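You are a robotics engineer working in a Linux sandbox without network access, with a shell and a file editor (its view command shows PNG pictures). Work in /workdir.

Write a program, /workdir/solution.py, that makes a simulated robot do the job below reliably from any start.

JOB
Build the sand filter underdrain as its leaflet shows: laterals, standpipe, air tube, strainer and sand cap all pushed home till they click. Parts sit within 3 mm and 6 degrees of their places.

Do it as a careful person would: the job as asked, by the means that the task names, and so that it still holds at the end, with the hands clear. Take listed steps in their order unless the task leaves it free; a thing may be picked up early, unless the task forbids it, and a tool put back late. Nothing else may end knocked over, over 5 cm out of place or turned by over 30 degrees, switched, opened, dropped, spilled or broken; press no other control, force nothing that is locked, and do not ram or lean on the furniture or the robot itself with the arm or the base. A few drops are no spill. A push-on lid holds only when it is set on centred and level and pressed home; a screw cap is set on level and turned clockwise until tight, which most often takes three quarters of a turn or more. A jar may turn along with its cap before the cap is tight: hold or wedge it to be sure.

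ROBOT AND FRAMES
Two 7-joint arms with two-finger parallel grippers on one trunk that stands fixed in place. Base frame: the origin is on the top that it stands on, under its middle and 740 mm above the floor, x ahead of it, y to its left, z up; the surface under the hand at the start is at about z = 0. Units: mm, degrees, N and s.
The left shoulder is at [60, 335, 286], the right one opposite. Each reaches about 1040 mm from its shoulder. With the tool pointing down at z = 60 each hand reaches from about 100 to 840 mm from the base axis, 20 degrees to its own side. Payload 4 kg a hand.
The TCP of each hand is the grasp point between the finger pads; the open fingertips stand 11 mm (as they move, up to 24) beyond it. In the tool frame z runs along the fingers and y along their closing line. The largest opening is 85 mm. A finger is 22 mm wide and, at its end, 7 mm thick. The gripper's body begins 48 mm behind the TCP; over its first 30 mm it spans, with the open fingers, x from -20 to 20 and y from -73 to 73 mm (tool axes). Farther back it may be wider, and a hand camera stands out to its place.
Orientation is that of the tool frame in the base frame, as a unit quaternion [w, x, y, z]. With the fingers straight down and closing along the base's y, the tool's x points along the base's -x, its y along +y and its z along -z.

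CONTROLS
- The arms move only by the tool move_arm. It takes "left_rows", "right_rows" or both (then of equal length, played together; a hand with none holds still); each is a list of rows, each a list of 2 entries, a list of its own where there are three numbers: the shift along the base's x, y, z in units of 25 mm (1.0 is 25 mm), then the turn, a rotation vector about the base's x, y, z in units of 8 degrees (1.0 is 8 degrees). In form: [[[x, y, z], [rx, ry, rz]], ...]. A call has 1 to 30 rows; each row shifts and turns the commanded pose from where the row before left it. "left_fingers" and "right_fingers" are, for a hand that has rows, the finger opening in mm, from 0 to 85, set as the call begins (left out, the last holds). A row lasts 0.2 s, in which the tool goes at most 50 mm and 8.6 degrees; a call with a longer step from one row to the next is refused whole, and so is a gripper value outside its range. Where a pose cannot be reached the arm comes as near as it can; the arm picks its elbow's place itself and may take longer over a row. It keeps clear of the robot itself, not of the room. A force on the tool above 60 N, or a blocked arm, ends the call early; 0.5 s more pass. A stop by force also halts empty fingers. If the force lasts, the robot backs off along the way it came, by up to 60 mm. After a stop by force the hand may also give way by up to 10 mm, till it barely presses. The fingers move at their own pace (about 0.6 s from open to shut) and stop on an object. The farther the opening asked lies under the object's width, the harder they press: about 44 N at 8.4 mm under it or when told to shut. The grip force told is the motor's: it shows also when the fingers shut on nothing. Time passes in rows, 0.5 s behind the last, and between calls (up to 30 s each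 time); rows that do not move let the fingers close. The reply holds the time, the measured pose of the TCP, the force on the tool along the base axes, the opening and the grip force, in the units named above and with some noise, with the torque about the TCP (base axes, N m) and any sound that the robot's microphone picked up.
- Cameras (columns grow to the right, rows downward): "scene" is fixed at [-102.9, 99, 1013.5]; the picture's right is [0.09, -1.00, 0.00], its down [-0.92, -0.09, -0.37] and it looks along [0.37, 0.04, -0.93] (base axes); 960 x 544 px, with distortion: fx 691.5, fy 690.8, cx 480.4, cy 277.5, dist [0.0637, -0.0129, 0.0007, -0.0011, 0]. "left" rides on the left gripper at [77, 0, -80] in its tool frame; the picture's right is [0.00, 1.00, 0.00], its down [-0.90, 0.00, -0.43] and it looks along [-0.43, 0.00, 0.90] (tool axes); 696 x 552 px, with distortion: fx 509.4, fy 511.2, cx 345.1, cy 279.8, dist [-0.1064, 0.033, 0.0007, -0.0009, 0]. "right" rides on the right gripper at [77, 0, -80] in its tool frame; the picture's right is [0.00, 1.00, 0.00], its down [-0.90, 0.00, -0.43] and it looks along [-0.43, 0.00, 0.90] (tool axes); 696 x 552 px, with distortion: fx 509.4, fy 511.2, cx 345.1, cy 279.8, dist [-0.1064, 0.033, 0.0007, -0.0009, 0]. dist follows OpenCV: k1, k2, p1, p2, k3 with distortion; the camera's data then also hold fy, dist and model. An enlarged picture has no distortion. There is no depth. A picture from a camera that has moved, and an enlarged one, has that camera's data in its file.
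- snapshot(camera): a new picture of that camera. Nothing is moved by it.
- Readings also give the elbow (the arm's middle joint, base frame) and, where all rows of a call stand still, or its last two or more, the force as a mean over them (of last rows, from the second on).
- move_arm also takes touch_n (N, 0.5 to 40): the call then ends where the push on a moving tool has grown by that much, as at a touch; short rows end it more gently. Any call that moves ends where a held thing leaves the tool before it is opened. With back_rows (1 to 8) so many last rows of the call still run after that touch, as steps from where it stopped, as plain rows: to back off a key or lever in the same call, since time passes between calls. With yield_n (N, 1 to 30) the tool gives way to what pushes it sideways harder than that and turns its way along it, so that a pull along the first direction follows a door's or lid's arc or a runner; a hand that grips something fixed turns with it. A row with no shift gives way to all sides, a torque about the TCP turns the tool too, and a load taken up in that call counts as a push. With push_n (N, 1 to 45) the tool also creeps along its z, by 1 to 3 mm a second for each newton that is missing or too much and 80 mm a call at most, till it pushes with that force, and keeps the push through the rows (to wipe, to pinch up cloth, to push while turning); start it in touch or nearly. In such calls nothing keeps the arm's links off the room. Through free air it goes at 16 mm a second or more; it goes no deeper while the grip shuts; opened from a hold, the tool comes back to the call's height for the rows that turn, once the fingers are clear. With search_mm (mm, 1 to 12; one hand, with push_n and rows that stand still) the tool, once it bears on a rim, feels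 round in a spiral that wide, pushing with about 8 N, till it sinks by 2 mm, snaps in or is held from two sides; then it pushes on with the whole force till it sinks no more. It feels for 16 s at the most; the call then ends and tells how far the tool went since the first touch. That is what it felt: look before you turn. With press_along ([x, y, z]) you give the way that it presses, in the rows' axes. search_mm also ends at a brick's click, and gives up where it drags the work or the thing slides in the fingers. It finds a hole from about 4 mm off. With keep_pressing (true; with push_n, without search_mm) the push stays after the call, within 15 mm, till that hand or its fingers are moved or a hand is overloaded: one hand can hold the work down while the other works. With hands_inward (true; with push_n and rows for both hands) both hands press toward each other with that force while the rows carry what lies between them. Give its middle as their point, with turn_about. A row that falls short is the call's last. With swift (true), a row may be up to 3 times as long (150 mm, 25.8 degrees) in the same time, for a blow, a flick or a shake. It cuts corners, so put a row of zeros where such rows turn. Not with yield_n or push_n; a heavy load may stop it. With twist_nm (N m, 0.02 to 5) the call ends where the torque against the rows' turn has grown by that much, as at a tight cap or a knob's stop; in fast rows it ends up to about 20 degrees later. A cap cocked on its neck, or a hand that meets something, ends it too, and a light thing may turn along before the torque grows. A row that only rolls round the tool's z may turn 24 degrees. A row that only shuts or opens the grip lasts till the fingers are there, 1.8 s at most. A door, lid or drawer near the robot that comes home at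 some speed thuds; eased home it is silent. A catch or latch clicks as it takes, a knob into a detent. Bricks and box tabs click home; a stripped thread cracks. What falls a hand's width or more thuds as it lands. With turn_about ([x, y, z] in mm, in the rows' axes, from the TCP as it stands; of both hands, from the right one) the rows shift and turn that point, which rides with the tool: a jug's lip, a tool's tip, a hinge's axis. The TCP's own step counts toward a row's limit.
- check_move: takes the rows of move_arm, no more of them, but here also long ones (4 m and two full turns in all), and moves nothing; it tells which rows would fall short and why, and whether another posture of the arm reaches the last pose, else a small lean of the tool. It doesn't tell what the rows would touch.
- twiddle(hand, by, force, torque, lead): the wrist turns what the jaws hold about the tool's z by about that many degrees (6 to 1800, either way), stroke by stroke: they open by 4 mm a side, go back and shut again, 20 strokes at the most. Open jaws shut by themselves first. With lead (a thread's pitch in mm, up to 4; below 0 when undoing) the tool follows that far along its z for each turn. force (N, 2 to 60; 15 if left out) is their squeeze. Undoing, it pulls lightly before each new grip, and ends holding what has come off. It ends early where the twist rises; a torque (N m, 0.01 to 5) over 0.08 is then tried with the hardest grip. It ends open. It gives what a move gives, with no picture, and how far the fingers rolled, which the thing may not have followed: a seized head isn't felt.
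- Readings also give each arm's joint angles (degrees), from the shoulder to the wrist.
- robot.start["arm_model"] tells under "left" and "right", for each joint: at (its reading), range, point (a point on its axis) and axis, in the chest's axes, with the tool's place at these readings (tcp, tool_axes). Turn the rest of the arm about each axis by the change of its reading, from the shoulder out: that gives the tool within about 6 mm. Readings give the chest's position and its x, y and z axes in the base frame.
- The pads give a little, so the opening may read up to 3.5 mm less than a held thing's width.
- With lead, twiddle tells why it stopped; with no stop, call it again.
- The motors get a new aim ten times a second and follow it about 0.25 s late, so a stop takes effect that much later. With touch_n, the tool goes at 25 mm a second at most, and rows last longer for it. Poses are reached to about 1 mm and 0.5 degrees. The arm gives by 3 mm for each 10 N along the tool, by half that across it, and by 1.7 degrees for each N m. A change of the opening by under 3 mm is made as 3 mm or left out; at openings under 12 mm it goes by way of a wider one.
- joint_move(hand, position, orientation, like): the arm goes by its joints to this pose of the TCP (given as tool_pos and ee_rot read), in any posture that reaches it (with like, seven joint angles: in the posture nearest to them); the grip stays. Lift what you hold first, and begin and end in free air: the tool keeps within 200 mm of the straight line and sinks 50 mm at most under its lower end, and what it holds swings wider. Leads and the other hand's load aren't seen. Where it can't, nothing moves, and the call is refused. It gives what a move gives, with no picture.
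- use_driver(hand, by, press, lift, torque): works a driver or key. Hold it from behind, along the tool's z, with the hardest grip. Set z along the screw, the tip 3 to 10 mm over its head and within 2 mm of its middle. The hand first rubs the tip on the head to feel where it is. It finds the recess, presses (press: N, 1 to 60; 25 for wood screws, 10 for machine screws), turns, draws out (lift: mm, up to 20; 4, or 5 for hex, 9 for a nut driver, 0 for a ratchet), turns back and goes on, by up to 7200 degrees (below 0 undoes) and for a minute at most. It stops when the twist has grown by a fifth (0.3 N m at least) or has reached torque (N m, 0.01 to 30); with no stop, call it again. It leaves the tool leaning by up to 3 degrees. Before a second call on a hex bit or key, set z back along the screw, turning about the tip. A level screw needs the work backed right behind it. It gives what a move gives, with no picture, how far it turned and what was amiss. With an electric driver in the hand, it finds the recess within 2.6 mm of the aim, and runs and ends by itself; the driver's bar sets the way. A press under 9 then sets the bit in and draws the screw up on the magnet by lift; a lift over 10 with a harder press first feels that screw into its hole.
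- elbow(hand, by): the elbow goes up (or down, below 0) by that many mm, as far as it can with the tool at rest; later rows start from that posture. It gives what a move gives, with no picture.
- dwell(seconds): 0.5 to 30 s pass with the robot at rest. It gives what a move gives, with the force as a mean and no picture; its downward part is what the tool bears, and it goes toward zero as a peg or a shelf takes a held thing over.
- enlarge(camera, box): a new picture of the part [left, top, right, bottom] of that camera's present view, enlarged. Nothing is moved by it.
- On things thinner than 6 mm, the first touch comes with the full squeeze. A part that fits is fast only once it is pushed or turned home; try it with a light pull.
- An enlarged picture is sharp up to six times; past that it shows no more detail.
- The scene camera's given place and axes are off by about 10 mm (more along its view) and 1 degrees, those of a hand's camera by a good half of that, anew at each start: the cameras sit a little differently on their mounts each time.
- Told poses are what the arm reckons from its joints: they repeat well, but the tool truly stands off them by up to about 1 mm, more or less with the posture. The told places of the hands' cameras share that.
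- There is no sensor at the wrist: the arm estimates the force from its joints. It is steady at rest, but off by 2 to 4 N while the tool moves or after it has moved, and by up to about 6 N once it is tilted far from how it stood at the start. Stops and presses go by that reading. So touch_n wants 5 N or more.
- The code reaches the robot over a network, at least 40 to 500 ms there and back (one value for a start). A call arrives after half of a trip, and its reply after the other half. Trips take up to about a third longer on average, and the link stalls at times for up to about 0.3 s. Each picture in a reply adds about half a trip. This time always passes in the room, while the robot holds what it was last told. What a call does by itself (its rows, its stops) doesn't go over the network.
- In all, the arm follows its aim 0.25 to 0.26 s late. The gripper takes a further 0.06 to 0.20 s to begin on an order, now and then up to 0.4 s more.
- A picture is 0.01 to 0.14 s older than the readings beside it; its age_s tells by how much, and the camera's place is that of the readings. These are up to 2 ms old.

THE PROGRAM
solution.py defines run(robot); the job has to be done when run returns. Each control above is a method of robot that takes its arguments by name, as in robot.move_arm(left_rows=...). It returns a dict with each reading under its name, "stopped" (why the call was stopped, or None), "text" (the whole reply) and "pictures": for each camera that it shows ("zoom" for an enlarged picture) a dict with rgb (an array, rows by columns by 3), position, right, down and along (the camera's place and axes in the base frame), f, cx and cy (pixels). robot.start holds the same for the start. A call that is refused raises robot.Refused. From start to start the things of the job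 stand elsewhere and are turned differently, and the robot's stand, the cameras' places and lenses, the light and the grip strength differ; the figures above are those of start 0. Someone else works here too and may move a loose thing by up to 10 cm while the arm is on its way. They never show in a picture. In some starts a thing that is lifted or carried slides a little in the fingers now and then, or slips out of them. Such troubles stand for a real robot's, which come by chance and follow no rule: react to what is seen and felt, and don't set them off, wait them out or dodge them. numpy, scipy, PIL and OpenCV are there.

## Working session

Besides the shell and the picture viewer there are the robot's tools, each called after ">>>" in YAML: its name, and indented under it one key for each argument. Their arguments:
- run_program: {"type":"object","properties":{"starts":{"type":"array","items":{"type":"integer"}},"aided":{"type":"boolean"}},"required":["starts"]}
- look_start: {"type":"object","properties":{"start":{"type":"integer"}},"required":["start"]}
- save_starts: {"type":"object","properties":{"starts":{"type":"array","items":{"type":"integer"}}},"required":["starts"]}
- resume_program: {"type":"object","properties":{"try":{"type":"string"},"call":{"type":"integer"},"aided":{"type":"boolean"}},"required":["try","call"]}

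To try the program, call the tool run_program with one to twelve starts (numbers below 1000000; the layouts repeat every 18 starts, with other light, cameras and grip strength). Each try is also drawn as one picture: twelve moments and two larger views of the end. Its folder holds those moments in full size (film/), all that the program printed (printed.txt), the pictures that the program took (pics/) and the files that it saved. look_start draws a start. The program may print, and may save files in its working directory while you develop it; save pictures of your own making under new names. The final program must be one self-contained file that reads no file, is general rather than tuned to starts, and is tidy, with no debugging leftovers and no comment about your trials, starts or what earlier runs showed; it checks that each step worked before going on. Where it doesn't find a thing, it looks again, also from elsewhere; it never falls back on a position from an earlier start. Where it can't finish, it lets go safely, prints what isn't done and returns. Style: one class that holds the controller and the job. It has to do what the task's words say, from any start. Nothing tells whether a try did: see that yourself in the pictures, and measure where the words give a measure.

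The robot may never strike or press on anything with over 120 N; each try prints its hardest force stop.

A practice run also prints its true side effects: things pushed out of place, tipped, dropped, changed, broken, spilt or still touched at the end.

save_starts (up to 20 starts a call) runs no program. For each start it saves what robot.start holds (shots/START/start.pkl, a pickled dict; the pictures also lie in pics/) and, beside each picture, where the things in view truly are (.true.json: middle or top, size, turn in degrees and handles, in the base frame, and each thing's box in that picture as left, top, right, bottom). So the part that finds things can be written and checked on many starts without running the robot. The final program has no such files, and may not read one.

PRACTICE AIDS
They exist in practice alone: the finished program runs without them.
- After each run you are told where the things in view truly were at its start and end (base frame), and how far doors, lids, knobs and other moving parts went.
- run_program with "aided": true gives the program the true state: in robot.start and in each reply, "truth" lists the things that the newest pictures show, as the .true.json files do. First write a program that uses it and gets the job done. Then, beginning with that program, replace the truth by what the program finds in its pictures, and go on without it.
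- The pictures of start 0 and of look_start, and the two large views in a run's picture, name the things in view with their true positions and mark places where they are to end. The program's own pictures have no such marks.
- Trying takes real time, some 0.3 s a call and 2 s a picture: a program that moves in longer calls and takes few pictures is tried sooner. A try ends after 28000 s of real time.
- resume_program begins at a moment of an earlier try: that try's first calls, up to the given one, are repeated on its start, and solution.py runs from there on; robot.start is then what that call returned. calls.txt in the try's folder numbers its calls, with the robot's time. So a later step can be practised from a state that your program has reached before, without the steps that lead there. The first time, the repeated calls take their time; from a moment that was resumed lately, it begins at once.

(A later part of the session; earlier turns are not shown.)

```bash
cd /workdir; cat dev/harness.py; cat dev/wrap.py; cat dev/res.sh; cat dev/build.sh; cat dev/ed.py; ls runs | tail -40
```

```text
"""practice wrapper: logging, overlays, state dumps"""
import sys,os,time,pickle,traceback,json
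sys.path.insert(0,'/workdir/dev')
import numpy as np, cv2
np.set_printoptions(precision=1,suppress=True,linewidth=200)
class Proxy:
    def __init__(s,robot,log): s.r=robot; s.n=0; s.start=robot.start; s.Refused=robot.Refused; s.log=log; s.truth={}; s.t=0; s.last=None
    def __getattr__(s,name):
        f=getattr(s.r,name)
        def call(**k):
            s.n+=1
            try: rep=f(**k)
            except s.r.Refused as e: s.log(f'  REFUSED {name} {e}'); raise
            s.t=rep.get('time_s',s.t); s.last=rep
            if rep.get('stopped'): s.log('  STOP',name,rep['stopped'].split(';')[0][:130],'at',np.array(rep[(k.get('hand') or ('left' if 'left_rows' in k else 'right'))+'_tool_pos']))
            if rep.get('heard') and rep['heard']!='snap': s.log('  HEARD',rep['heard'])
            for key in rep:
                if 'reach' in key or 'short' in key: s.log('  NOTE',key,str(rep[key])[:120])
            if rep.get('truth') and 'pictures' in rep and rep['pictures']: s.truth=rep['truth']
            return rep
        return call
NAMES={'brace':'tube brace','basket':'diffuser basket','strainer':'air strainer','cap':'sand cap','lateral':'slotted lateral','standpipe':'grey standpipe','air tube':'air tube','hub':'underdrain hub'}
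def go(robot,M,resume=None,setup=None,body=None):
    out=open('log.txt','w')
    def log(*a): print(f'{P.n:4d} {P.t:6.1f}',*a,file=out,flush=True)
    P=Proxy(robot,log); B=M.Builder
    if resume:
        st=pickle.load(open(resume,'rb')); b=B.__new__(B); b.__dict__.update(st['b']); b.robot=P; P.n=st['n']
        for t in b.things:
            if t.seat is not None and t.kind!='hub': t.seat=min(M.KINDS[t.kind].seats,key=lambda s:np.abs(s-t.seat).sum())
        b.command('dwell',seconds=0.5)
    else: b=B(P)
    os.makedirs('dbg',exist_ok=True); fits=[]
    def short(v):
        if isinstance(v,np.ndarray): return str(v[:3,3]) if v.shape==(4,4) else str(v) if v.size<8 else '..'
        if isinstance(v,M.Record): return getattr(v,'kind',None) or (f'{v.hand} cost {v.cost:.0f} lean {np.degrees(np.arcsin(np.clip(-v.grip[2,2],-1,1))):.0f} q{v.posture.round().astype(int)}' if hasattr(v,'cost') and np.ndim(v.grip)==2 else 'R')
        if isinstance(v,(float,np.floating)): return f'{v:.1f}'
        return str(v)[:30]
    def wrap(name,after=None,before=True):
        f=getattr(b,name)
        def g(*a,**k):
            if before: log(name,*map(short,a))
            r=f(*a,**k)
            if after: after(r,*a)
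            return r
        setattr(b,name,g)
    def true(kind,pose):
        c=M.moved(pose,np.array([[-11.5*(kind=='brace'),0,M.KINDS[kind].length/2]]))[0]
        ts=[t for t in P.truth or [] if t['name']==NAMES[kind] and 'centre' in t]
        if not ts: return ''
        t=min(ts,key=lambda t:M.norm(t['centre']-c)); return f"err {c-t['centre']} tilt {np.degrees(np.arccos(np.clip(pose[2,2],-1,1))):.1f}/{t.get('tilt')}"
    def overlay(tag):
        if not fits: return
        v=fits[-1].view; img=np.ascontiguousarray(v.rgb[:,:,::-1].astype(np.uint8))
        for f in fits:
            if f.view is not v: continue
            for p,k in zip(b.project(v,M.moved(f.pose,f.points)),f.weights/max(f.weights.max(),1e-9)): cv2.circle(img,tuple(np.rint(p*16).astype(int)),14,(0,255,0) if k>0.3 else (0,0,255),-1,cv2.LINE_AA,4)
        cv2.putText(img,f'{P.n} {tag}',(5,20),0,0.6,(0,255,255),2); cv2.imwrite(f'dbg/{P.n:04d}_{tag}.jpg',img); fits.clear()
    wrap('fit',lambda r,*a:r and fits.append(r),False)
    def settled(r,view,thing,*a):
        fits.clear()
        if r: fits.append(r); log('  settle',thing.kind,f'{r.share:.2f} {r.shown:.2f}',r.pose[:3,3],r.pose[:3,2].round(2),true(thing.kind,r.pose) if thing.kind in NAMES else ''); overlay('settle_'+thing.kind.replace(' ',''))
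    wrap('settle',settled,False)
    wrap('snapshot',lambda r,*a:fits.clear(),False)
    wrap('track',lambda r,v:(log('  track',' '.join(f'{f.share:.2f}' for f in fits),'hub',b.hub.pose is not None and b.hub.pose[:3,3],'lost',[t.kind for t in b.things if t.pose is None]),overlay('track')),False)
    views=[]
    mg=b.measure_grip
    def measure_grip(hand,view):
        th=b.arms[hand].load; g0=th.grip.copy(); fits.clear()
        pickle.dump(dict(view=M.Record(**{**vars(view),'rgb':view.rgb.astype(np.uint8)}),tool=b.tool(hand),hand=hand,things=b.things,arms=b.arms,truth=P.truth,now={k:v for k,v in b.now.items() if k not in('pictures','truth')}),open(f'dbg/{P.n:04d}.pkl','wb'))
        try: mg(hand,view)
        finally:
            d=M.between(g0,th.grip); log('  grip',[round(float(f.share),2) for f in fits],'d',d,true(th.kind,b.tool(hand)@th.grip))
            if sys.exc_info()[0]: overlay('gripfail')
    b.measure_grip=measure_grip
    ms=b.measure_seat
    def measure_seat(th,view):
        p0=b.hub.pose.copy(); k=len(fits); ms(th,view); z=M.frame(M.KINDS[th].seats[0][2,3]*M.Z)
        log('  seat',[round(float(f.share),2) for f in fits[k:]],'d',M.between(p0@z,b.hub.pose@z),true('hub',b.hub.pose)); overlay('align')
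    b.measure_seat=measure_seat
    dr=b.drive; rows=b.rows
    def drive(hand,home,axis,depth,limit):
        tr=[]; f0=b.force(hand); load=b.arms[hand].load; tip=load.grip[:,3] if load else np.array([0,0,0,1.]); last=[0]
        def rows2(h,r,**k):
            x=rows(h,r,**k); d=(b.tool(h)-home)[:3]@tip; F=b.force(h)-f0; side=M.norm(d-axis*(d@axis))
            if F@axis>3.5 or last[0]>3.5 or abs(d@axis-depth)<2.6: tr.append(f'{d@axis:.1f}/{F@axis:.0f}({side:.1f},{M.norm(F-axis*(F@axis)):.0f})')
            last[0]=F@axis; return x
        b.rows=rows2
        try: r=dr(hand,home,axis,depth,limit)
        finally: b.rows=rows
        log('  drive',load.kind if load else 'PRESS',f'{np.degrees(np.arctan2(axis[1],axis[0]))%360:.0f}' if axis[2]<.5 else 'v',hand,'CLICK' if b.clicked else 'silent',f'end {r[0]:.1f}/{r[1]:.0f} str {b.strength(hand,b.joints(hand)[None],axis[None])[0]:.0f} :',' '.join(tr)); return r
    b.drive=drive
    for n in ('get_bearings','fit_part','park','grasp','insert','put_down','press','search_seats'): wrap(n)
    wrap('grasp',lambda r,t,w:log('  lifted w',b.now[w.hand+'_width']),False)
    rec=b.recover
    def recover():
        log('recover')
        try: rec()
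        except M.Trouble as e: log('TROUBLE in recover',e); raise
    b.recover=recover
    wrap('hold_hub',lambda r,h,*a:log('  holding F',b.force(h),'at',b.tool(h)[:3,3],b.tool(h)[:3,2],'planned',a[0].tool[:3,3]),False)
    wrap('calibrate',lambda r,h,fs:log('  calib',h,r[:3,3],[round(float(f.share),2) for f in fs],true('hub',r)),False)
    mv=open('moves.txt','w'); st_=b.stride
    def stride(hand,posture,*a):
        try: return st_(hand,posture,*a)
        finally: print(P.n,f'{P.t:.1f}',hand,'want',posture.round().astype(int),'got',b.joints(hand).round().astype(int),b.tool(hand)[:3,3].round().astype(int),b.tool(hand)[:3,2],file=mv,flush=True)
    b.stride=stride
    nm=b.next_move; plain=[k for k in b.__dict__ if not callable(b.__dict__[k]) and k!='robot']
    def next_move():
        pickle.dump(dict(n=P.n,b={k:b.__dict__[k] for k in plain if k!='now'}),open(f'dbg/state_{P.n:04d}.pkl','wb')); log('==== next_move')
        try: return nm()
        except M.Trouble as e: log('TROUBLE',e); raise
    b.next_move=next_move; b.log=log; b.P=P
    if resume: b.get_bearings=lambda h:None
    if setup: setup(b)
    t0=time.process_time()
    try: (body or B.build)(b)
    except Exception: log(traceback.format_exc()); print('CRASH',traceback.format_exc()[-150:])
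    log('END cpu',round(time.process_time()-t0),'undone',[t.kind for t in b.parts if not t.home]); print('END t',P.t)
import sys,os
sys.path.insert(0,'/workdir/dev')
import main as M, harness
M.print=lambda *a:None
def run(robot):
    harness.go(robot,M)
#!/bin/bash
# res.sh run call [moves]
cat > /workdir/solution.py <<X
import sys,os
sys.path.insert(0,'/workdir/dev')
import main as M, harness
M.print=lambda *a:None
def body(b):
    if not ${3:-0}: return M.Builder.build(b)
    for _ in range(${3:-0}): b.attempt(b.next_move)
def run(robot):
    harness.go(robot,M,resume='/workdir/runs/$1/dbg/state_$(printf %04d $2).pkl',body=body)
X
#!/bin/bash
cd /workdir; cat src/[0-9]*.py > dev/main.py; python3 -c "import sys; sys.path.insert(0,'dev'); import main" && wc -l dev/main.py
def sub(f,a,b,n=1):
    f='/workdir/src/'+f; s=open(f).read(); assert s.count(a)>=1,(f,a)
    if n==1: assert s.count(a)==1,(f,a,s.count(a))
    open(f,'w').write(s.replace(a,b))
H,MO,C,A,S,F,P,J='00_head.py 10_models.py 20_class.py 30_arm.py 40_sight.py 45_find.py 50_plan.py 60_job.py'.split()
014_start4
014_start6
015_start10
015_start14
015_start36
015_start37
015_start38
015_start39
015_start41
015_start43
015_start47
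015_start49
015_start52
015_start53
016_start3
017_start0
017_start3
018_start3
019_start3
020_start0
020_start1
020_start2
020_start4
020_start5
020_start7
021_start2
022_start112
022_start113
022_start114
022_start116
022_start117
022_start118
022_start119
022_start120
022_start121
022_start122
022_start125
022_start3
023_start117
024_start0
```

```bash
cd /workdir; ls runs/022_start3; cut -c1-220 runs/022_start3/log.txt | head -300
```

```text
calls.txt
dbg
film
film.png
log.txt
pics
printed.txt
solution.py
   0    0.0 get_bearings left
   9   25.8   settle board 0.70 0.91 [326.9  65.7   8.1] [0. 0. 1.] 
   9   25.8   settle hub 0.81 1.00 [309.2  65.9   8.8] [0. 0. 1.] err [-10.7   6.   -0.2] tilt 0.1/0
  23   51.7   calib left [320.1  61.3   8.8] [0.84, 0.82, 0.81, 0.82] err [ 0.1  1.2 -0.2] tilt 0.1/0
  23   51.7   calib left [320.1  61.3   8.8] [0.84, 0.82, 0.81, 0.82] err [ 0.1  1.2 -0.2] tilt 0.1/0
  23   51.7 get_bearings right
  46   94.7   calib right [319.4  59.6   8.7] [0.83, 0.82, 0.8, 0.83] err [-0.7 -0.4 -0.3] tilt 0.1/0
  46   94.7   calib right [319.4  59.6   8.7] [0.83, 0.81, 0.8, 0.83] err [-0.7 -0.4 -0.3] tilt 0.1/0
  46   94.7 ==== next_move
  50  102.2   track 0.60 0.82 0.84 hub [319.2  59.6   9. ] lost ['lateral', 'lateral', 'lateral', 'lateral', 'lateral', 'lateral', 'standpipe', 'air tube', 'brace', 'basket', 'strainer', 'cap']
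  51  102.2   settle lateral 0.69 1.00 [210.7 239.1  26.8] [0. 1. 0.] err [-1.3 -0.9  0.1] tilt 89.7/90
  52  102.2   settle lateral 0.68 1.00 [314.8 239.2  26.7] [-0.  1.  0.] err [-1.4 -0.8 -0. ] tilt 89.8/90
  53  102.2   settle lateral 0.72 1.00 [366.7 239.2  26.8] [-0.  1.  0.] err [-1.4 -0.8 -0. ] tilt 89.8/90
  54  102.2   settle lateral 0.72 0.97 [418.8 239.2  26.7] [-0.  1.  0.] err [-1.3 -0.8 -0.1] tilt 89.8/90
  55  102.2   settle lateral 0.65 1.00 [262.7 239.2  26.7] [-0.  1.  0.] err [-1.3 -0.8 -0.1] tilt 89.8/90
  56  102.2   settle lateral 0.74 0.97 [470.6 239.1  26.9] [-0.  1.  0.] err [-1.5 -0.9  0.1] tilt 89.9/90
  57  102.2   settle standpipe 0.75 0.98 [ 199.3 -222.8   31.2] [ 1.  0. -0.] err [-0.7 -0.8 -0. ] tilt 90.1/90
  58  102.2   settle air tube 0.95 1.00 [ 488.  -232.9   26.9] [-0.  1.  0.] err [-1.2 -0.9 -0.1] tilt 90.0/90
  59  102.2   settle brace 0.87 1.00 [416.9 -41.    8.7] [0. 0. 1.] err [-0.3 -0.  -0.3] tilt 0.1/0
  60  102.2   settle basket 0.67 0.92 [ 255.6 -149.6    9.1] [0. 0. 1.] err [-1.2 -2.   0.1] tilt 1.6/0
  61  102.2   settle strainer 0.85 1.00 [192.5 101.7  16.9] [-0.8 -0.6  0. ] err [-1.6 -1.4 -0. ] tilt 89.7/90
  62  102.2   settle cap 0.92 1.00 [230.8 -65.3   8.7] [0. 0. 1.] err [-1.2 -1.3 -0.3] tilt 0.1/0
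  62  102.2 park brace
  62  102.2 grasp brace left cost -1 lean 50 q[ 16  43   0 106 -58  49 137]
  74  143.4   settle brace 0.86 0.98 [417.3 -39.6   9.1] [0. 0. 1.] err [0.  1.4 0.1] tilt 0.3/0
  80  153.2   lifted w 40.8
  80  153.2 put_down left .. ..
  83  156.1   grip [0.87, 0.87] d [ 0.2  0.3 -0.8  0.  -0.  -0.1] err [-0.1  1.4  0.4] tilt 0.2/0
  87  163.4 ==== next_move
  93  176.0   settle lateral 0.61 1.00 [315.1 242.   26.5] [-0.  1.  0.] err [-1.  2.  0.] tilt 89.5/90
  94  176.0   settle lateral 0.67 1.00 [367.1 241.9  26.5] [-0.  1.  0.] err [-1.   1.9  0. ] tilt 89.5/90
  95  176.0   settle lateral 0.68 0.97 [419.2 241.9  26.5] [-0.  1.  0.] err [-0.9  1.9 -0. ] tilt 89.6/90
  96  176.0   settle lateral 0.61 1.00 [262.9 242.1  26.4] [0. 1. 0.] err [-1.   2.1  0. ] tilt 89.4/90
  96  176.0   track 0.66 0.77 0.97 0.87 0.83 0.87 0.94 hub [319.2  61.8   9. ] lost []
  96  176.0 park strainer
  96  176.0 grasp strainer right cost 20 lean -30 q[ 63  55   0  67 -12  86 -20]
 109  203.8   settle strainer 0.85 1.00 [194.6 101.3  16.9] [-0.8 -0.6  0. ] err [-0.5  0.1 -0. ] tilt 89.8/90
 115  214.3   lifted w 15.6
 115  214.3 put_down right .. ..
 118  217.9   grip [0.8, 0.8] d [-0.3 -0.2  0.  -0.1  1.5 -0.1] err [-0.8  0.  -0.4] tilt 91.2/90
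 122  225.5 ==== next_move
 126  231.3   track 0.93 0.84 0.71 0.64 0.68 0.69 0.66 0.69 0.76 0.97 0.86 0.81 0.90 0.95 hub [319.   59.5   9. ] lost []
 126  231.3 fit_part lateral
 126  231.3 grasp lateral left cost 99 lean 45 q[-65  44 -29 124 -19  47 144]
 138  255.4   settle lateral 0.73 0.99 [315.8 240.2  27.7] [ 0.  1. -0.] err [-0.1  0.2  0.7] tilt 90.0/90
 144  265.0   lifted w 24.8
 157  286.8   holding F [-3.3 -8.7 38.9] at [320.8  59.5 102.5] [-0.  0. -1.] planned [319.   59.5 103. ]
 157  286.8 insert left [26. 15. 30.]
 159  288.1   grip [0.67, 0.66] d [ 0.6  0.3 -0.2  0.1  0.  -0.1] err [-0.7  0.4  0.7] tilt 90.3/90
 159  288.1   seat [0.75] d [ 0.6  1.6  0.1  0.1 -0.1 -0.3] err [-0.4  1.1  0.1] tilt 0.1/0
 164  294.5   grip [0.7, 0.69] d [-0.1 -0.2  0.2  0.1 -0.2 -0.1] err [-0.3  0.6  0.4] tilt 89.7/90
 164  294.5   seat [0.76] d [ 0.6  0.1  0.6 -0.1  0.1 -0.2] err [0.2 1.2 0.8] tilt 0.1/0
 185  319.2   drive lateral 30 left CLICK end -0.1/30 str 52 : 14.6/1(0.6,1) 11.6/0(0.3,1) 1.2/6(0.7,2) 1.2/10(0.8,1) 1.2/13(0.6,2) 1.0/17(0.6,2) 1.0/21(0.6,2) 1.0/23(0.4,1) 0.8/26(0.4,2) -0.1/30(0.3,1) -0.1/1(0.3,1)
 188  324.2 ==== next_move
 199  345.8   settle lateral 0.67 1.00 [367.3 242.4  26.4] [-0.  1.  0.] err [-0.8  2.4 -0. ] tilt 89.5/90
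 199  345.8   track 0.62 0.61 0.70 0.76 0.97 0.85 0.84 0.92 0.95 hub [319.5  62.4   9. ] lost []
 199  345.8 fit_part lateral
 199  345.8 grasp lateral left cost 169 lean 55 q[-82  51 -26 128  -9  53 155]
 208  364.3   settle lateral 0.69 1.00 [211.9 240.8  27.6] [ 0.  1. -0.] err [-0.  -0.2  0.5] tilt 90.1/90
 214  374.2   lifted w 24.4
 226  394.4   holding F [-7.7 -6.9 37.2] at [318.5  64.9 102.4] [ 0. -0. -1.] planned [319.5  62.4 103. ]
 226  394.4 insert left [ 0. 30. 30.]
 228  395.7   grip [0.67, 0.67] d [ 0.6 -0.6 -0.1  0.  -0.  -0. ] err [-0.2  0.3  0.1] tilt 90.0/90
 228  395.7   seat [0.84] d [ 0.2 -1.5  0.2  0.1  0.1  0.2] err [-0.4 -0.1  0.2] tilt 0.1/0
 233  402.2   grip [0.61, 0.61] d [ 0.1  0.3  0.2 -0.   0.   0. ] err [ 0.4 -0.3  0.4] tilt 90.2/90
 233  402.2   seat [0.84] d [ 0.3 -0.1  0.3 -0.   0.1 -0. ] err [-0.1 -0.2  0.5] tilt 0.2/0
 251  423.9   drive lateral 90 left CLICK end -0.2/27 str 59 : 14.5/-0(0.4,1) 12.7/-1(0.6,1) 1.5/5(0.5,1) 1.5/8(0.7,3) 1.3/16(0.6,4) 1.2/21(0.8,6) 1.2/26(0.9,7) -0.1/27(1.1,8) -0.0/0(1.0,1)
 254  428.7   STOP move_arm stopped in row 2 (right hand): the held thing left the tool at [318.9  65.3 102.5]
 255  430.8 ==== next_move
 266  451.3   settle lateral 0.65 1.00 [367.4 242.2  26.4] [-0.  1.  0.] err [-1.7  1.2 -0.1] tilt 89.5/90
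 266  451.3   track 0.62 0.62 0.64 0.77 0.97 0.87 0.83 0.89 0.96 hub [319.6  62.3   9. ] lost []
 266  451.3 fit_part lateral
 266  451.3 grasp lateral left cost 149 lean 45 q[ -10   53   60  132  -51   85 -154]
 274  466.6   settle lateral 0.77 1.00 [265.4 240.8  27.8] [0. 1. 0.] err [ 0.4 -0.2  0.8] tilt 90.0/90
 280  476.7   STOP move_arm stopped in row 6 (left hand): the held thing left the tool at [265.6 309.9  88.7]
 281  477.8 TROUBLE the lateral is not in the fingers
 281  477.8 recover
 283  480.4 ==== next_move
 290  490.6   settle lateral 0.67 1.00 [368.  242.3  26.4] [-0.  1.  0.] err [-1.1  1.3 -0.1] tilt 89.5/90
 290  490.6   track 0.61 0.66 0.77 0.97 0.84 0.84 0.91 0.96 hub [320.2  62.6   9. ] lost ['lateral']
 291  490.6   settle lateral 0.64 1.00 [235.5 242.9  26.3] [0. 1. 0.] err [-1.3  2.9 -2.8] tilt 89.1/90
 291  490.6 fit_part lateral
 291  490.6 grasp lateral left cost 178 lean 45 q[-45  40   0 125 -25  59 150]
 300  510.9   settle lateral 0.78 1.00 [237.  240.3  31.2] [ 0.  1. -0.] err [0.  0.3 1. ] tilt 90.1/90
 306  520.7   lifted w 24.8
 322  558.4   holding F [-2.1 -9.4 38.9] at [321.   62.7 102.5] [-0.  0. -1.] planned [320.2  62.6 103. ]
 322  558.4 insert left [-26. -15.  30.]
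 324  559.7   grip [0.63, 0.63] d [ 1.6 -0.6  1.4 -0.   0.4  0. ] err [0.3 1.  0.7] tilt 90.4/90
 324  559.7   seat [0.82] d [ 1.3 -0.4 -0.  -0.1  0.1  0.1] err [ 0.5  1.2 -0. ] tilt 0.2/0
 329  565.9   grip [0.66, 0.66] d [-0.3 -0.1  0.3 -0.  -0.2  0. ] err [0.4 1.8 0.3] tilt 89.8/90
 329  565.9   seat [0.85] d [-0.1  0.   0.2 -0.   0.  -0. ] err [0.5 1.3 0.2] tilt 0.2/0
 346  586.4   drive lateral 210 left CLICK end -0.7/16 str 57 : 14.6/-2(0.9,1) 12.3/-1(0.2,2) 1.1/7(0.6,4) 0.9/10(0.5,5) 0.6/14(0.4,6) -0.5/16(0.3,6) -0.6/0(0.4,4)
 349  592.1 ==== next_move
 358  607.9   track 0.91 0.67 0.60 0.61 0.67 0.75 0.97 0.88 0.84 0.89 0.95 hub [321.2  63.1   9. ] lost []
 358  607.9 fit_part lateral
 358  607.9 grasp lateral left cost 165 lean 45 q[-39  42   0 117 -39  60 161]
 367  627.1   settle lateral 0.73 1.00 [369.5 241.7  27.6] [ 0.  1. -0.] err [-0.4  0.7  0.6] tilt 90.0/90
 373  637.2   lifted w 24.4
 389  674.2   holding F [-7.6 -7.9 37.6] at [320.9  63.6 102.3] [ 0. -0. -1.] planned [321.2  63.1 103. ]
 389  674.2 insert left [ -0. -30.  30.]
 391  675.4   grip [0.7, 0.7] d [ 3.5  1.3  1.7 -0.1  1.5  0.1] err [0.3 1.7 1.4] tilt 91.6/92
 391  675.4   seat [0.75] d [ 0.9 -0.2  0.5 -0.1 -0.  -0. ] err [0.  0.9 0.5] tilt 0.1/0
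 396  681.7   grip [0.73, 0.74] d [-0.4  0.2  0.2 -0.   0.   0. ] err [-0.1  0.9  1.2] tilt 90.0/90
 396  681.7   seat [0.76] d [ 0.2 -0.6  0.8  0.2  0.   0. ] err [0.2 0.3 1.2] tilt 0.1/0
 414  703.0   drive lateral 270 left CLICK end -1.6/18 str 54 : 15.1/1(0.8,1) 11.8/2(0.6,1) 0.5/6(0.3,2) 0.3/10(0.5,0) 0.2/13(0.3,1) 0.0/17(0.5,1) -1.6/18(0.6,1) -1.6/1(0.7,3)
 417  708.3 ==== next_move
 426  722.9   track 0.91 0.66 0.61 0.66 0.80 0.98 0.76 0.85 0.91 0.97 hub [322.3  64.    9. ] lost []
 426  722.9 fit_part lateral
 426  722.9 grasp lateral left cost 171 lean 35 q[-28  37   0 113 -38  55 147]
 436  744.3   settle lateral 0.74 1.00 [421.9 242.6  27.3] [0. 1. 0.] err [-0.   0.6  0.5] tilt 89.8/90
 442  754.0   lifted w 24.4
 456  779.3   holding F [-6.6 -9.1 39.3] at [321.8  64.9 102.3] [ 0. -0. -1.] planned [322.3  64.  103. ]
 456  779.3 insert left [ 26. -15.  30.]
 458  780.6   grip [0.74, 0.74] d [ 1.7  1.   0.1 -0.1  0.2  0.2] err [-0.1  1.5  0.9] tilt 90.1/90
 458  780.6   seat [0.71] d [ 0.2  0.6  0.1 -0.  -0.1 -0. ] err [-0.5  1.5  0.1] tilt 0.1/0
 463  787.1   grip [0.74, 0.74] d [ 0.5  0.4  0.1  0.  -0.  -0. ] err [-0.2  2.1  0.7] tilt 90.0/90
 463  787.1   seat [0.76] d [0.4 0.2 1.4 0.2 0.  0.1] err [-0.1  1.8  1.5] tilt 0.2/0
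 494  823.6   drive lateral 330 left silent end -6.7/36 str 41 : 14.8/0(0.3,2) 12.4/1(0.7,2) 4.7/5(1.0,2) 4.6/9(1.0,3) 4.6/14(0.9,2) 4.5/19(0.9,2) 4.4/22(0.8,2) 4.2/27(1.0,2) 3.8/30(0.6,2) 3.4/31(0.8,4) 1.7/33(0.4,6) 1.1
 497  828.8 ==== next_move
 508  855.3   track 0.91 0.62 0.66 0.77 0.97 0.75 0.85 0.81 0.96 hub [321.7  66.    9. ] lost []
 508  855.3 press lateral
 528  894.5   holding F [-6.2  5.5 39.1] at [322.1  65.2 102.4] [ 0.  0. -1.] planned [321.7  66.  103. ]
 530  895.8   seat [] d [0. 0. 0. 0. 0. 0.] err [-0.3  1.   0. ] tilt 0.0/0
 542  911.8   drive PRESS 330 right silent end -6.2/1 str 65 : 1.8/1(0.5,1) -0.9/0(0.7,1)
 545  917.8 TROUBLE the lateral is not in its seat
 545  917.8 recover
 547  920.3 ==== next_move
 558  944.5   track 0.83 0.67 0.74 0.77 0.97 0.86 0.83 0.93 0.92 hub [321.1  64.4   9. ] lost ['lateral']
 559  944.5   settle lateral 0.45 1.00 [472.4 -24.9  14.6] [-0.9  0.5  0. ] err [ 13.   -8.4 -15.5] tilt 88.2/97
 560  944.5   settle lateral 0.27 1.00 [ 526.7 -115.2   14. ] [ 0.  1. -0.] err [120.7 -68.2 -18. ] tilt 90.0/97
 561  944.5   settle lateral 0.29 1.00 [526.5 -98.3  14.1] [ 0.  1. -0.] err [120.6 -51.3 -18. ] tilt 90.1/97
 562  944.5   settle lateral 0.28 1.00 [ 526.5 -124.3   14. ] [ 0.  1. -0.] err [120.7 -77.3 -18. ] tilt 90.0/97
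 565  950.8   track 0.96 0.62 0.74 0.96 0.92 0.94 hub [321.1  64.1   9. ] lost ['lateral']
 566  950.8   settle lateral 0.42 0.90 [472.2 -25.6  13.8] [-0.9  0.5  0.1] err [ 12.7  -9.6 -12.9] tilt 85.1/97
 567  950.8   settle lateral 0.56 0.67 [352.3  43.4  23.3] [ 0.9 -0.5 -0. ] err [ 0.3 -2.1 -9.3] tilt 90.5/97
 567  950.8 fit_part lateral
 567  950.8 grasp lateral right cost 73 lean 45 q[ 19  61   0  65 -32  88 143]
 575  972.2   settle lateral 0.46 0.92 [352.7  45.9  26.1] [ 0.9 -0.5  0. ] err [ 0.3 -0.3 -5.8] tilt 89.9/97
 575  972.2 TROUBLE the lateral is not where it was
 575  972.2 recover
 577  975.5 ==== next_move
 583  991.8   track 0.93 0.66 0.73 0.75 0.97 0.87 0.83 0.92 0.92 hub [321.   64.1   9. ] lost ['lateral']
 584  991.8   settle lateral 0.44 1.00 [469.6 -23.4  22.3] [-0.9  0.5  0. ] err [10.2 -7.  -7.8] tilt 88.3/97
 585  991.8   settle lateral 0.23 1.00 [ 526.8 -115.2   14. ] [-0.  1. -0.] err [120.7 -68.2 -18. ] tilt 90.0/97
 586  991.8   settle lateral 0.25 1.00 [526.8 -98.5  14. ] [-0.  1. -0.] err [120.6 -51.5 -18. ] tilt 90.0/97
 587  991.8   settle lateral 0.23 1.00 [ 526.9 -125.    14.1] [ 0.  1. -0.] err [121.3 -78.  -19.3] tilt 91.3/97
 590  998.9   track 0.96 0.62 0.75 0.96 0.92 0.90 hub [321.   64.2   9. ] lost ['lateral']
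 591  998.9   settle lateral 0.42 0.89 [472.2 -25.8  13.4] [-0.9  0.5  0.1] err [ 12.8  -9.7 -13.4] tilt 85.2/97
 592  998.9   settle lateral 0.58 0.65 [352.3  43.5  23.3] [ 0.9 -0.5 -0. ] err [ 0.3 -2.  -9.2] tilt 90.5/97
 592  998.9 fit_part lateral
 592  998.9 grasp lateral left cost 157 lean 25 q[ 20  65 -51  60  33  95 147]
 604 1025.1   settle lateral 0.78 0.87 [353.4  47.9  38.8] [ 0.9 -0.5 -0.1] err [ 0.6  1.8 -0.2] tilt 96.5/97
 610 1034.7   lifted w 24.4
 620 1054.8   STOP move_arm stopped in row 9 (right hand): the force on the tool changed by as much as was asked at [318.4  65.3 113.5]
 620 1054.8 TROUBLE the right hand was stopped in row 9 (right hand): the force on the tool changed by as much as was asked; the commanded pose now lies on the row's line, as far along as the tool got
 620 1054.8 recover
 630 1075.2 put_down left .. ..
 638 1097.7   grip [0.62, 0.77] d [ -4.7   1.1  13.1  -0.3 -14.9   0.4] err [-0.3  1.3  1.1] tilt 81.7/82
 639 1100.7   STOP move_arm stopped in row 9 (left hand): the force on the tool changed by as much as was asked at [410.1  14.5  71.6]
 641 1104.0   NOTE left hand out of reach, approached as far as the arm can row 6 (row 6: joint 6, 7 at its end (1 is at the shoulder); short by 6.0 mm and 0.0 degrees)
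 641 1104.0 ==== next_move
 647 1114.0   settle lateral 0.16 1.00 [355.3  54.7  59.1] [ 0.8 -0.6 -0. ] err [-1.9 -4.7 14.7] tilt 92.2/112
 647 1114.0   track 0.63 0.79 0.98 0.75 0.87 0.86 0.93 hub [321.8  65.7   9. ] lost ['lateral']
 648 1114.0   settle lateral 0.50 0.90 [451.7 -16.3  19.7] [-0.7  0.7  0.1] err [  0.1   3.3 -15.8] tilt 84.0/112
 649 1114.0   settle lateral 0.22 1.00 [-22.3 493.8  14. ] [ 0.6 -0.8 -0. ] err [-290.9  289.4  -25. ] tilt 90.0/90
 650 1114.0   settle lateral 0.21 1.00 [-64.9 549.5  14. ] [ 0.6 -0.8 -0. ] err [-333.3  345.2  -25. ] tilt 90.1/90
 651 1114.0   settle lateral 0.47 0.90 [366.8  69.8  23.1] [ 0.7 -0.7 -0. ] err [  2.3   1.6 -18.9] tilt 90.0/112
 655 1123.8   track 0.87 0.62 0.78 0.95 0.95 0.92 0.95 hub [322.   65.9   9. ] lost ['lateral']
 656 1123.8   settle lateral 0.42 0.94 [372.   53.1  31.5] [ 0.7 -0.7 -0.2] err [ 10.  -11.1 -20.9] tilt 99.6/112
 657 1123.8   settle lateral 0.43 0.94 [371.9  53.3  32. ] [ 0.7 -0.7 -0.2] err [  9.8 -10.9 -20.8] tilt 100.0/112
 658 1123.8   settle lateral 0.25 1.00 [ 526.1 -108.    14.1] [ 0.  1. -0.] err [118.4 -70.  -28. ] tilt 90.1/112
 659 1123.8   settle lateral 0.39 0.94 [372.6  52.2  29.6] [ 0.8 -0.7 -0.1] err [ 10.9 -12.  -21.6] tilt 98.5/112
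 664 1134.0   track 0.82 0.64 0.90 0.96 0.77 0.86 0.89 0.91 hub [321.9  65.6   9. ] lost ['lateral']
 665 1134.0   settle lateral 0.46 0.96 [379.5  80.   23.1] [ 0.6 -0.8 -0. ] err [  7.8   5.7 -19. ] tilt 90.0/112
 666 1134.0   settle lateral 0.48 0.97 [379.7  79.7  23.1] [ 0.6 -0.8  0. ] err [  8.    5.4 -18.9] tilt 90.0/112
 667 1134.0   settle lateral 0.50 0.92 [377.4  82.8  23. ] [ 0.6 -0.8  0. ] err [  5.7   8.5 -18.9] tilt 90.0/112
 668 1134.0   settle lateral 0.35 1.00 [398.6  53.9  23. ] [ 0.6 -0.8 -0. ] err [ 26.7 -20.5 -19. ] tilt 90.0/112
 673 1142.9   settle lateral 0.61 1.00 [473.2 244.7  26.7] [0. 1. 0.] err [-0.7  0.7 -0. ] tilt 89.7/90
 673 1142.9   track 0.80 0.97 0.84 0.93 0.87 hub [321.7  65.2   9. ] lost ['lateral']
 674 1142.9   settle lateral 0.36 1.00 [367.2  49.3  23.1] [ 0.8 -0.6 -0. ] err [  8.6 -12.1 -19. ] tilt 90.0/112
 675 1142.9   settle lateral 0.36 1.00 [464.  -23.8  23. ] [-0.8  0.6 -0. ] err [  6.6 -10.5 -19. ] tilt 90.0/112
 676 1142.9   settle lateral 0.45 0.87 [452.9 -15.4  24.1] [-0.8  0.6  0.1] err [ -3.6  -0.9 -13.8] tilt 86.2/112
 677 1142.9   settle lateral 0.27 1.00 [ 534.  -119.8   14. ] [0. 1. 0.] err [126.  -81.8 -28. ] tilt 90.0/112
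 680 1150.4   track 0.97 0.62 0.78 0.86 0.88 hub [321.9  65.8   9. ] lost ['lateral']
 681 1150.4   settle lateral 0.04 0.95 [-66.  441.2  14. ] [ 0.9 -0.4  0. ] err [-314.7  262.5  -25. ] tilt 89.9/90
 682 1150.4   settle lateral 0.04 0.95 [-65.3 441.4  14.1] [ 0.9 -0.4 -0. ] err [-314.2  262.4  -25. ] tilt 90.0/90
 683 1150.4   settle lateral 0.04 1.00 [-73.2 436.1  14.1] [ 0.9 -0.3  0. ] err [-320.2  262.   -24.9] tilt 90.0/90
 684 1150.4   settle lateral 0.04 1.00 [-35.6 437.9  13.9] [ 0.8 -0.5  0. ] err [-288.9  250.2  -25. ] tilt 89.9/90
 689 1160.7   track 0.96 0.84 0.71 0.88 hub [321.9  65.8   9. ] lost ['lateral']
 690 1160.7   settle lateral 0.30 1.00 [524.6 319.7  18. ] [ 0.   1.  -0.1] err [ 53.3  75.4 -13.8] tilt 94.5/90
 691 1160.7   settle lateral 0.31 1.00 [524.3 319.8  18.7] [ 0.   1.  -0.1] err [ 52.8  75.6 -13. ] tilt 94.4/90
 692 1160.7   settle lateral 0.29 1.00 [526.6 324.9  14.1] [ 0.  1. -0.] err [ 53.   80.9 -13. ] tilt 90.1/90
 693 1160.7   settle lateral 0.29 1.00 [523.5 295.1  20.4] [ 0.1  1.  -0.1] err [ 52.9  50.7 -13.2] tilt 96.1/90
 698 1172.2   track 0.97 0.86 0.92 0.98 0.69 0.87 0.95 hub [321.9  65.8   9. ] lost ['lateral']
 699 1172.2   settle lateral 0.26 1.00 [527.4 -92.6  14. ] [ 0. -1.  0.] err [ 119.6 -178.6  -28. ] tilt 90.0/112
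 700 1172.2   settle lateral 0.27 1.00 [ 527.4 -104.2   14.1] [ 0. -1. -0.] err [ 119.5 -190.2  -28. ] tilt 90.1/112
 701 1172.2   settle lateral 0.29 0.94 [527.5 -88.4  14.1] [ 0. -1. -0.] err [ 119.5 -174.4  -28. ] tilt 90.0/112
 702 1172.2   settle lateral 0.31 1.00 [ 527.2 -124.4   14. ] [ 0. -1. -0.] err [ 119.6 -210.4  -28. ] tilt 90.0/112
 702 1172.2 park brace
 702 1172.2 grasp brace left cost 62 lean 90 q[  52   44    0   79    0   57 -113]
 707 1190.6   settle brace 0.85 1.00 [ 401.2 -107.6    9. ] [0. 0. 1.] err [ 0.5  1.4 -0. ] tilt 0.1/0
 713 1200.3   lifted w 40.8
 713 1200.3 put_down left .. ..
 716 1204.0   grip [0.83, 0.83] d [-0.1  1.2  0.2 -0.5  0.1  0.6] err [ 0.1  2.3 -0.3] tilt 0.6/1
 720 1211.3 ==== next_move
 725 1219.7   track 0.85 0.65 0.69 0.76 0.97 0.84 0.84 0.91 0.86 hub [321.5  66.    9. ] lost ['lateral']
 726 1219.7   settle lateral 0.49 0.90 [368.7  66.1  33.4] [ 0.7 -0.7 -0.1] err [  4.4  -1.1 -16.5] tilt 97.3/112
 727 1219.7   settle lateral 0.27 1.00 [ 526.3 -113.1   13.9] [0. 1. 0.] err [118.6 -75.1 -28. ] tilt 90.0/112
 728 1219.7   settle lateral 0.28 1.00 [526.4 -96.2  13.9] [0. 1. 0.] err [118.6 -58.2 -28. ] tilt 90.0/112
 729 1219.7   settle lateral 0.28 1.00 [ 526.4 -113.8   13.9] [0. 1. 0.] err [118.6 -75.8 -28.1] tilt 90.0/112
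 732 1226.3   track 0.88 0.63 0.79 0.95 0.88 0.93 0.96 hub [321.9  65.9   9. ] lost ['lateral']
 733 1226.3   settle lateral 0.42 0.78 [462.1 -26.5   7.6] [-0.7  0.7  0.2] err [  8.3 -10.1 -23.4] tilt 79.8/112
 734 1226.3   settle lateral 0.26 1.00 [ 525.  -110.7   16.4] [ 0.   1.  -0.1] err [119.  -72.8 -29.2] tilt 93.3/112
 735 1226.3   settle lateral 0.21 1.00 [526.  -98.8  14. ] [ 0.  1. -0.] err [118.8 -60.8 -28. ] tilt 90.0/112
 736 1226.3   settle lateral 0.41 0.79 [461.1 -24.8  10.8] [-0.8  0.7  0.1] err [  6.8  -8.6 -21.9] tilt 81.4/112
 741 1236.8   track 0.82 0.64 0.90 0.97 0.77 0.86 0.91 0.87 hub [321.9  65.7   9. ] lost ['lateral']
 742 1236.8   settle lateral 0.47 0.96 [379.5  79.9  23.1] [ 0.6 -0.8 -0. ] err [  7.8   5.6 -18.9] tilt 90.0/112
 743 1236.8   settle lateral 0.47 0.96 [379.5  80.   23.1] [ 0.6 -0.8  0. ] err [  7.8   5.7 -18.9] tilt 90.0/112
 744 1236.8   settle lateral 0.49 0.92 [377.3  82.9  23. ] [ 0.6 -0.8  0. ] err [  5.7   8.7 -19. ] tilt 90.0/112
 745 1236.8   settle lateral 0.25 0.85 [527.9 245.3  14. ] [-0. -1.  0.] err [  53.  -122.7  -12.9] tilt 90.0/90
 750 1245.5   settle lateral 0.61 1.00 [473.1 244.7  26.7] [0. 1. 0.] err [-0.8  0.7  0. ] tilt 89.7/90
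 750 1245.5   track 0.81 0.97 0.83 0.91 0.91 hub [321.6  65.1   9. ] lost ['lateral']
 751 1245.5   settle lateral 0.37 1.00 [463.9 -23.9  22.9] [-0.8  0.6  0. ] err [  6.4 -10.6 -19. ] tilt 89.9/112
 752 1245.5   settle lateral 0.39 1.00 [370.8  51.2  37.8] [ 0.8 -0.6 -0.1] err [ 10.3 -11.6 -12.9] tilt 98.1/112
 753 1245.5   settle lateral 0.49 0.87 [452.5 -15.9  21.1] [-0.8  0.6  0.1] err [ -3.4  -1.3 -13.5] tilt 83.1/112
 754 1245.5   settle lateral 0.27 1.00 [ 533.9 -119.6   14. ] [-0.  1. -0.] err [125.9 -81.6 -28. ] tilt 90.0/112
 757 1252.7   track 0.97 0.62 0.89 0.78 0.84 0.91 hub [321.9  65.7   9. ] lost ['lateral']
 758 1252.7   settle lateral 0.04 1.00 [-68.  429.9  14. ] [ 0.9 -0.3  0. ] err [-314.9  256.1  -25. ] tilt 90.0/90
 759 1252.7   settle lateral 0.04 1.00 [-57.1 431.6  13.9] [ 1.  -0.2  0. ] err [-302.9  261.9  -25. ] tilt 90.0/90
 760 1252.7   settle lateral 0.02 1.00 [-64.6 434.1  14. ] [ 1.  -0.3 -0. ] err [-311.  262.  -25.] tilt 90.0/90
 761 1252.7   settle lateral 0.04 1.00 [-33.4 434.5  14. ] [ 0.8 -0.5  0. ] err [-286.5  247.1  -25. ] tilt 90.0/90
 766 1263.2   track 0.95 0.85 0.69 0.89 hub [321.9  65.7   9. ] lost ['lateral']
 767 1263.2   settle lateral 0.30 1.00 [526.1 324.6  14.2] [ 0.  1. -0.] err [ 52.5  80.6 -13. ] tilt 90.2/90
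 768 1263.2   settle lateral 0.30 1.00 [523.9 320.1  18.7] [ 0.   1.  -0.1] err [ 52.6  75.8 -13.3] tilt 94.7/90
 769 1263.2   settle lateral 0.29 1.00 [526.1 325.   14.1] [ 0.  1. -0.] err [ 52.6  81.  -13. ] tilt 90.1/90
 770 1263.2   settle lateral 0.35 1.00 [528.7 295.5  19.4] [ 0.  1. -0.] err [ 55.9  51.5 -10.3] tilt 92.5/90
 775 1274.6   track 0.97 0.84 0.92 0.98 0.76 0.88 0.94 hub [321.9  65.7   9. ] lost ['lateral']
 776 1274.6   settle lateral 0.26 1.00 [527.2 -94.2  13.9] [ 0. -1.  0.] err [ 119.3 -180.2  -28. ] tilt 90.0/112
 777 1274.6   settle lateral 0.27 1.00 [ 527.2 -104.6   14. ] [ 0. -1.  0.] err [ 119.3 -190.6  -28. ] tilt 90.0/112
 778 1274.6   settle lateral 0.05 0.60 [ -81.1 -377.6   14. ] [0.7 0.8 0. ] err [-291.6 -335.6  -25. ] tilt 90.0/90
 779 1274.6   settle lateral 0.05 0.65 [ -77.  -377.1   14. ] [0.7 0.8 0. ] err [-287.6 -335.1  -25. ] tilt 90.0/90
 779 1274.6 park cap
 779 1274.6 grasp cap left cost 5 lean 70 q[ 59  44   0  83  -8  71 -18]
 784 1288.9   settle cap 0.86 1.00 [232.9 -58.6   9. ] [ 0. -0.  1.] err [-0.1  1.4 -0. ] tilt 0.2/0
 790 1298.8   lifted w 39.2
 790 1298.8 put_down left .. ..
 794 1304.4   grip [0.89, 0.89] d [-0.1 -0.8 -0.4  0.1 -0.1 -0. ] err [-0.4  0.8 -0.2] tilt 0.3/0
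 798 1312.2 ==== next_move
 802 1319.3   track 0.93 0.63 0.67 0.82 0.97 0.81 0.88 0.88 0.97 hub [321.6  65.6   9. ] lost ['lateral']
 803 1319.3   settle lateral 0.49 0.89 [451.7 -16.4  19.8] [-0.7  0.7  0.1] err [  0.2   3.3 -16. ] tilt 84.3/112
 804 1319.3   settle lateral 0.50 0.90 [366.7  70.   23.1] [ 0.7 -0.7 -0. ] err [  2.1   1.8 -19. ] tilt 90.0/112
 805 1319.3   settle lateral 0.49 0.91 [451.6 -16.9  23. ] [-0.7  0.7  0. ] err [  0.3   3.6 -19. ] tilt 90.0/112
 806 1319.3   settle lateral 0.30 0.75 [-18.1 488.6  14.1] [ 0.6 -0.8 -0. ] err [-286.8  284.1  -25. ] tilt 90.1/90
 810 1328.0   track 0.89 0.62 0.78 0.92 0.88 0.92 0.97 hub [322.1  65.8   9. ] lost ['lateral']
 811 1328.0   settle lateral 0.41 0.83 [462.4 -26.5   8.5] [-0.7  0.7  0.1] err [  8.3 -10.  -24.3] tilt 81.5/112
 812 1328.0   settle lateral 0.24 1.00 [ 526.5 -104.8   14. ] [ 0.  1. -0.] err [118.8 -66.8 -28. ] tilt 90.0/112
 813 1328.0   settle lateral 0.50 0.76 [459.4 -24.8   4.6] [-0.7  0.7  0.2] err [  6.9  -8.5 -21.8] tilt 75.4/112
 814 1328.0   settle lateral 0.29 1.00 [524.1 -97.6  18.3] [ 0.   1.  -0.1] err [117.8 -59.7 -27. ] tilt 93.1/112
 819 1338.3   track 0.81 0.64 0.89 0.97 0.78 0.86 0.91 0.98 hub [321.9  65.2   9. ] lost ['lateral']
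 820 1338.3   settle lateral 0.47 0.97 [379.7  79.4  23. ] [ 0.6 -0.8  0. ] err [  8.    5.1 -18.9] tilt 90.0/112
 821 1338.3   settle lateral 0.50 0.96 [379.4  79.5  22.8] [ 0.6 -0.8 -0. ] err [  8.1   5.5 -19.7] tilt 90.5/112
 822 1338.3   settle lateral 0.51 0.91 [372.2  78.1  36.9] [ 0.6 -0.8 -0.1] err [  3.7   7.3 -14.5] tilt 98.7/112
 823 1338.3   settle lateral 0.27 0.94 [526.5 244.2  14.1] [-0. -1. -0.] err [  52.3 -123.8  -12.9] tilt 90.0/90
 828 1347.3   settle lateral 0.61 1.00 [473.3 244.6  26.7] [0. 1. 0.] err [-0.7  0.6  0. ] tilt 89.7/90
 828 1347.3   track 0.79 0.97 0.82 0.95 0.97 hub [321.7  65.1   9. ] lost ['lateral']
 829 1347.3   settle lateral 0.37 1.00 [367.2  49.4  23.1] [ 0.8 -0.6 -0. ] err [  8.7 -12.  -19. ] tilt 90.0/112
 830 1347.3   settle lateral 0.36 1.00 [367.5  49.2  23.2] [ 0.8 -0.6 -0. ] err [  9.  -12.2 -18.9] tilt 90.1/112
 831 1347.3   settle lateral 0.37 1.00 [367.1  49.6  23.1] [ 0.8 -0.6 -0. ] err [  8.6 -11.8 -19. ] tilt 90.1/112
 832 1347.3   settle lateral 0.26 1.00 [ 534.  -120.2   14. ] [0. 1. 0.] err [126.1 -82.2 -28. ] tilt 90.0/112
 835 1354.6   track 0.97 0.62 0.89 0.78 0.89 hub [321.9  65.6   9. ] lost ['lateral']
 836 1354.6   settle lateral 0.04 1.00 [-72.1 431.7  14. ] [ 1.  -0.3  0. ] err [-318.7  258.7  -25. ] tilt 90.0/90
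 837 1354.6   settle lateral 0.03 0.96 [-60.6 435.9  14. ] [ 1.  -0.2 -0. ] err [-306.5  265.8  -25. ] tilt 90.0/90
 838 1354.6   settle lateral 0.04 1.00 [-72. 432.  14.] [ 1.  -0.3  0. ] err [-318.7  258.9  -25. ] tilt 90.0/90
 839 1354.6   settle lateral 0.04 0.99 [-37.7 438.3  14. ] [ 0.8 -0.5  0. ] err [-290.7  251.   -25. ] tilt 90.0/90
 844 1365.4   track 0.95 0.84 0.70 0.88 hub [321.9  65.6   9. ] lost ['lateral']
 845 1365.4   settle lateral 0.28 1.00 [526.1 325.3  14.1] [ 0.  1. -0.] err [ 52.7  81.3 -13. ] tilt 90.1/90
 846 1365.4   settle lateral 0.29 1.00 [524.5 319.9  17.3] [ 0.   1.  -0.1] err [ 53.1  75.7 -14.2] tilt 94.2/90
 847 1365.4   settle lateral 0.29 1.00 [523.9 320.1  18.7] [ 0.   1.  -0.1] err [ 52.6  75.8 -13.2] tilt 94.5/90
 848 1365.4   settle lateral 0.29 1.00 [524.  295.5  18.2] [ 0.   1.  -0.1] err [ 52.8  51.2 -13.7] tilt 94.5/90
 853 1377.8   track 0.97 0.84 0.92 0.98 0.74 0.88 hub [321.9  65.6   9. ] lost ['lateral']
 854 1377.8   settle lateral 0.24 1.00 [527.5 -94.3  14. ] [ 0. -1.  0.] err [ 119.5 -180.3  -28. ] tilt 90.0/112
 855 1377.8   settle lateral 0.28 1.00 [ 528.3 -109.4   10.6] [ 0. -1. -0.] err [ 121.  -195.4  -32.5] tilt 91.0/112
 856 1377.8   settle lateral 0.05 0.56 [ -78.1 -379.1   13.9] [0.6 0.8 0. ] err [-289.5 -336.4  -25. ] tilt 90.0/90
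 857 1377.8   settle lateral 0.05 0.59 [ -78.3 -375.4   14. ] [ 0.7  0.8 -0. ] err [-288.  -334.2  -25. ] tilt 90.0/90
 857 1377.8 fit_part lateral
 857 1377.8 grasp lateral right cost 205 lean -15 q[  52   63    0   41  -10   65 -139]
 870 1405.8   settle lateral 0.64 1.00 [473.1 243.6  26.8] [-0.  1.  0.] err [-0.9 -0.4  0.1] tilt 89.7/90
 876 1415.8   lifted w 24.4
 879 1423.4 insert right [-26.  15.  30.]
 881 1424.7   grip [0.66, 0.66] d [-0.4 -0.1  0.2 -0.   0.3 -0.2] err [-0.6 -0.8 -0.3] tilt 90.3/90
 881 1424.7   seat [0.8] d [-0.2 -1.8 -0.7 -0.1 -0.1 -0.2] err [-0.2 -0.2 -0.7] tilt 0.1/0
 886 1431.3   grip [0.66, 0.66] d [ 0.2  0.1  0.1 -0.  -0.1 -0.1] err [ 0.  -0.4 -0.3] tilt 90.0/90
 886 1431.3   seat [0.65] d [ 0.2 -0.5  0.4 -0.   0.1 -0.5] err [-0.1 -0.7 -0.3] tilt 0.1/0
 901 1449.2   drive lateral 159 right silent end 1.4/12 str 49 : 16.3/1(0.3,1) 14.3/2(0.7,1) 12.3/2(0.3,0) 1.8/5(0.7,1) 1.6/9(0.6,1) 1.4/12(0.6,1) 1.8/2(1.1,2)
 903 1452.4 ==== next_move
 907 1458.0   track 0.93 0.59 0.59 0.76 0.97 0.78 0.83 0.91 0.97 hub [321.3  63.9   9. ] lost ['lateral']
 908 1458.0   settle lateral 0.44 0.90 [369.1  64.1  33.2] [ 0.7 -0.7 -0.1] err [  4.   -4.1 -16. ] tilt 96.6/112
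 909 1458.0   settle lateral 0.26 1.00 [ 526.2 -115.4   14.1] [ 0.  1. -0.] err [117.4 -78.4 -28. ] tilt 90.1/112
 910 1458.0   settle lateral 0.28 1.00 [526.3 -98.5  14.1] [ 0.  1. -0.] err [117.4 -61.5 -28. ] tilt 90.1/112
 911 1458.0   settle lateral 0.20 1.00 [ 526.2 -121.6   13.9] [0. 1. 0.] err [117.8 -84.6 -28. ] tilt 90.0/112
```

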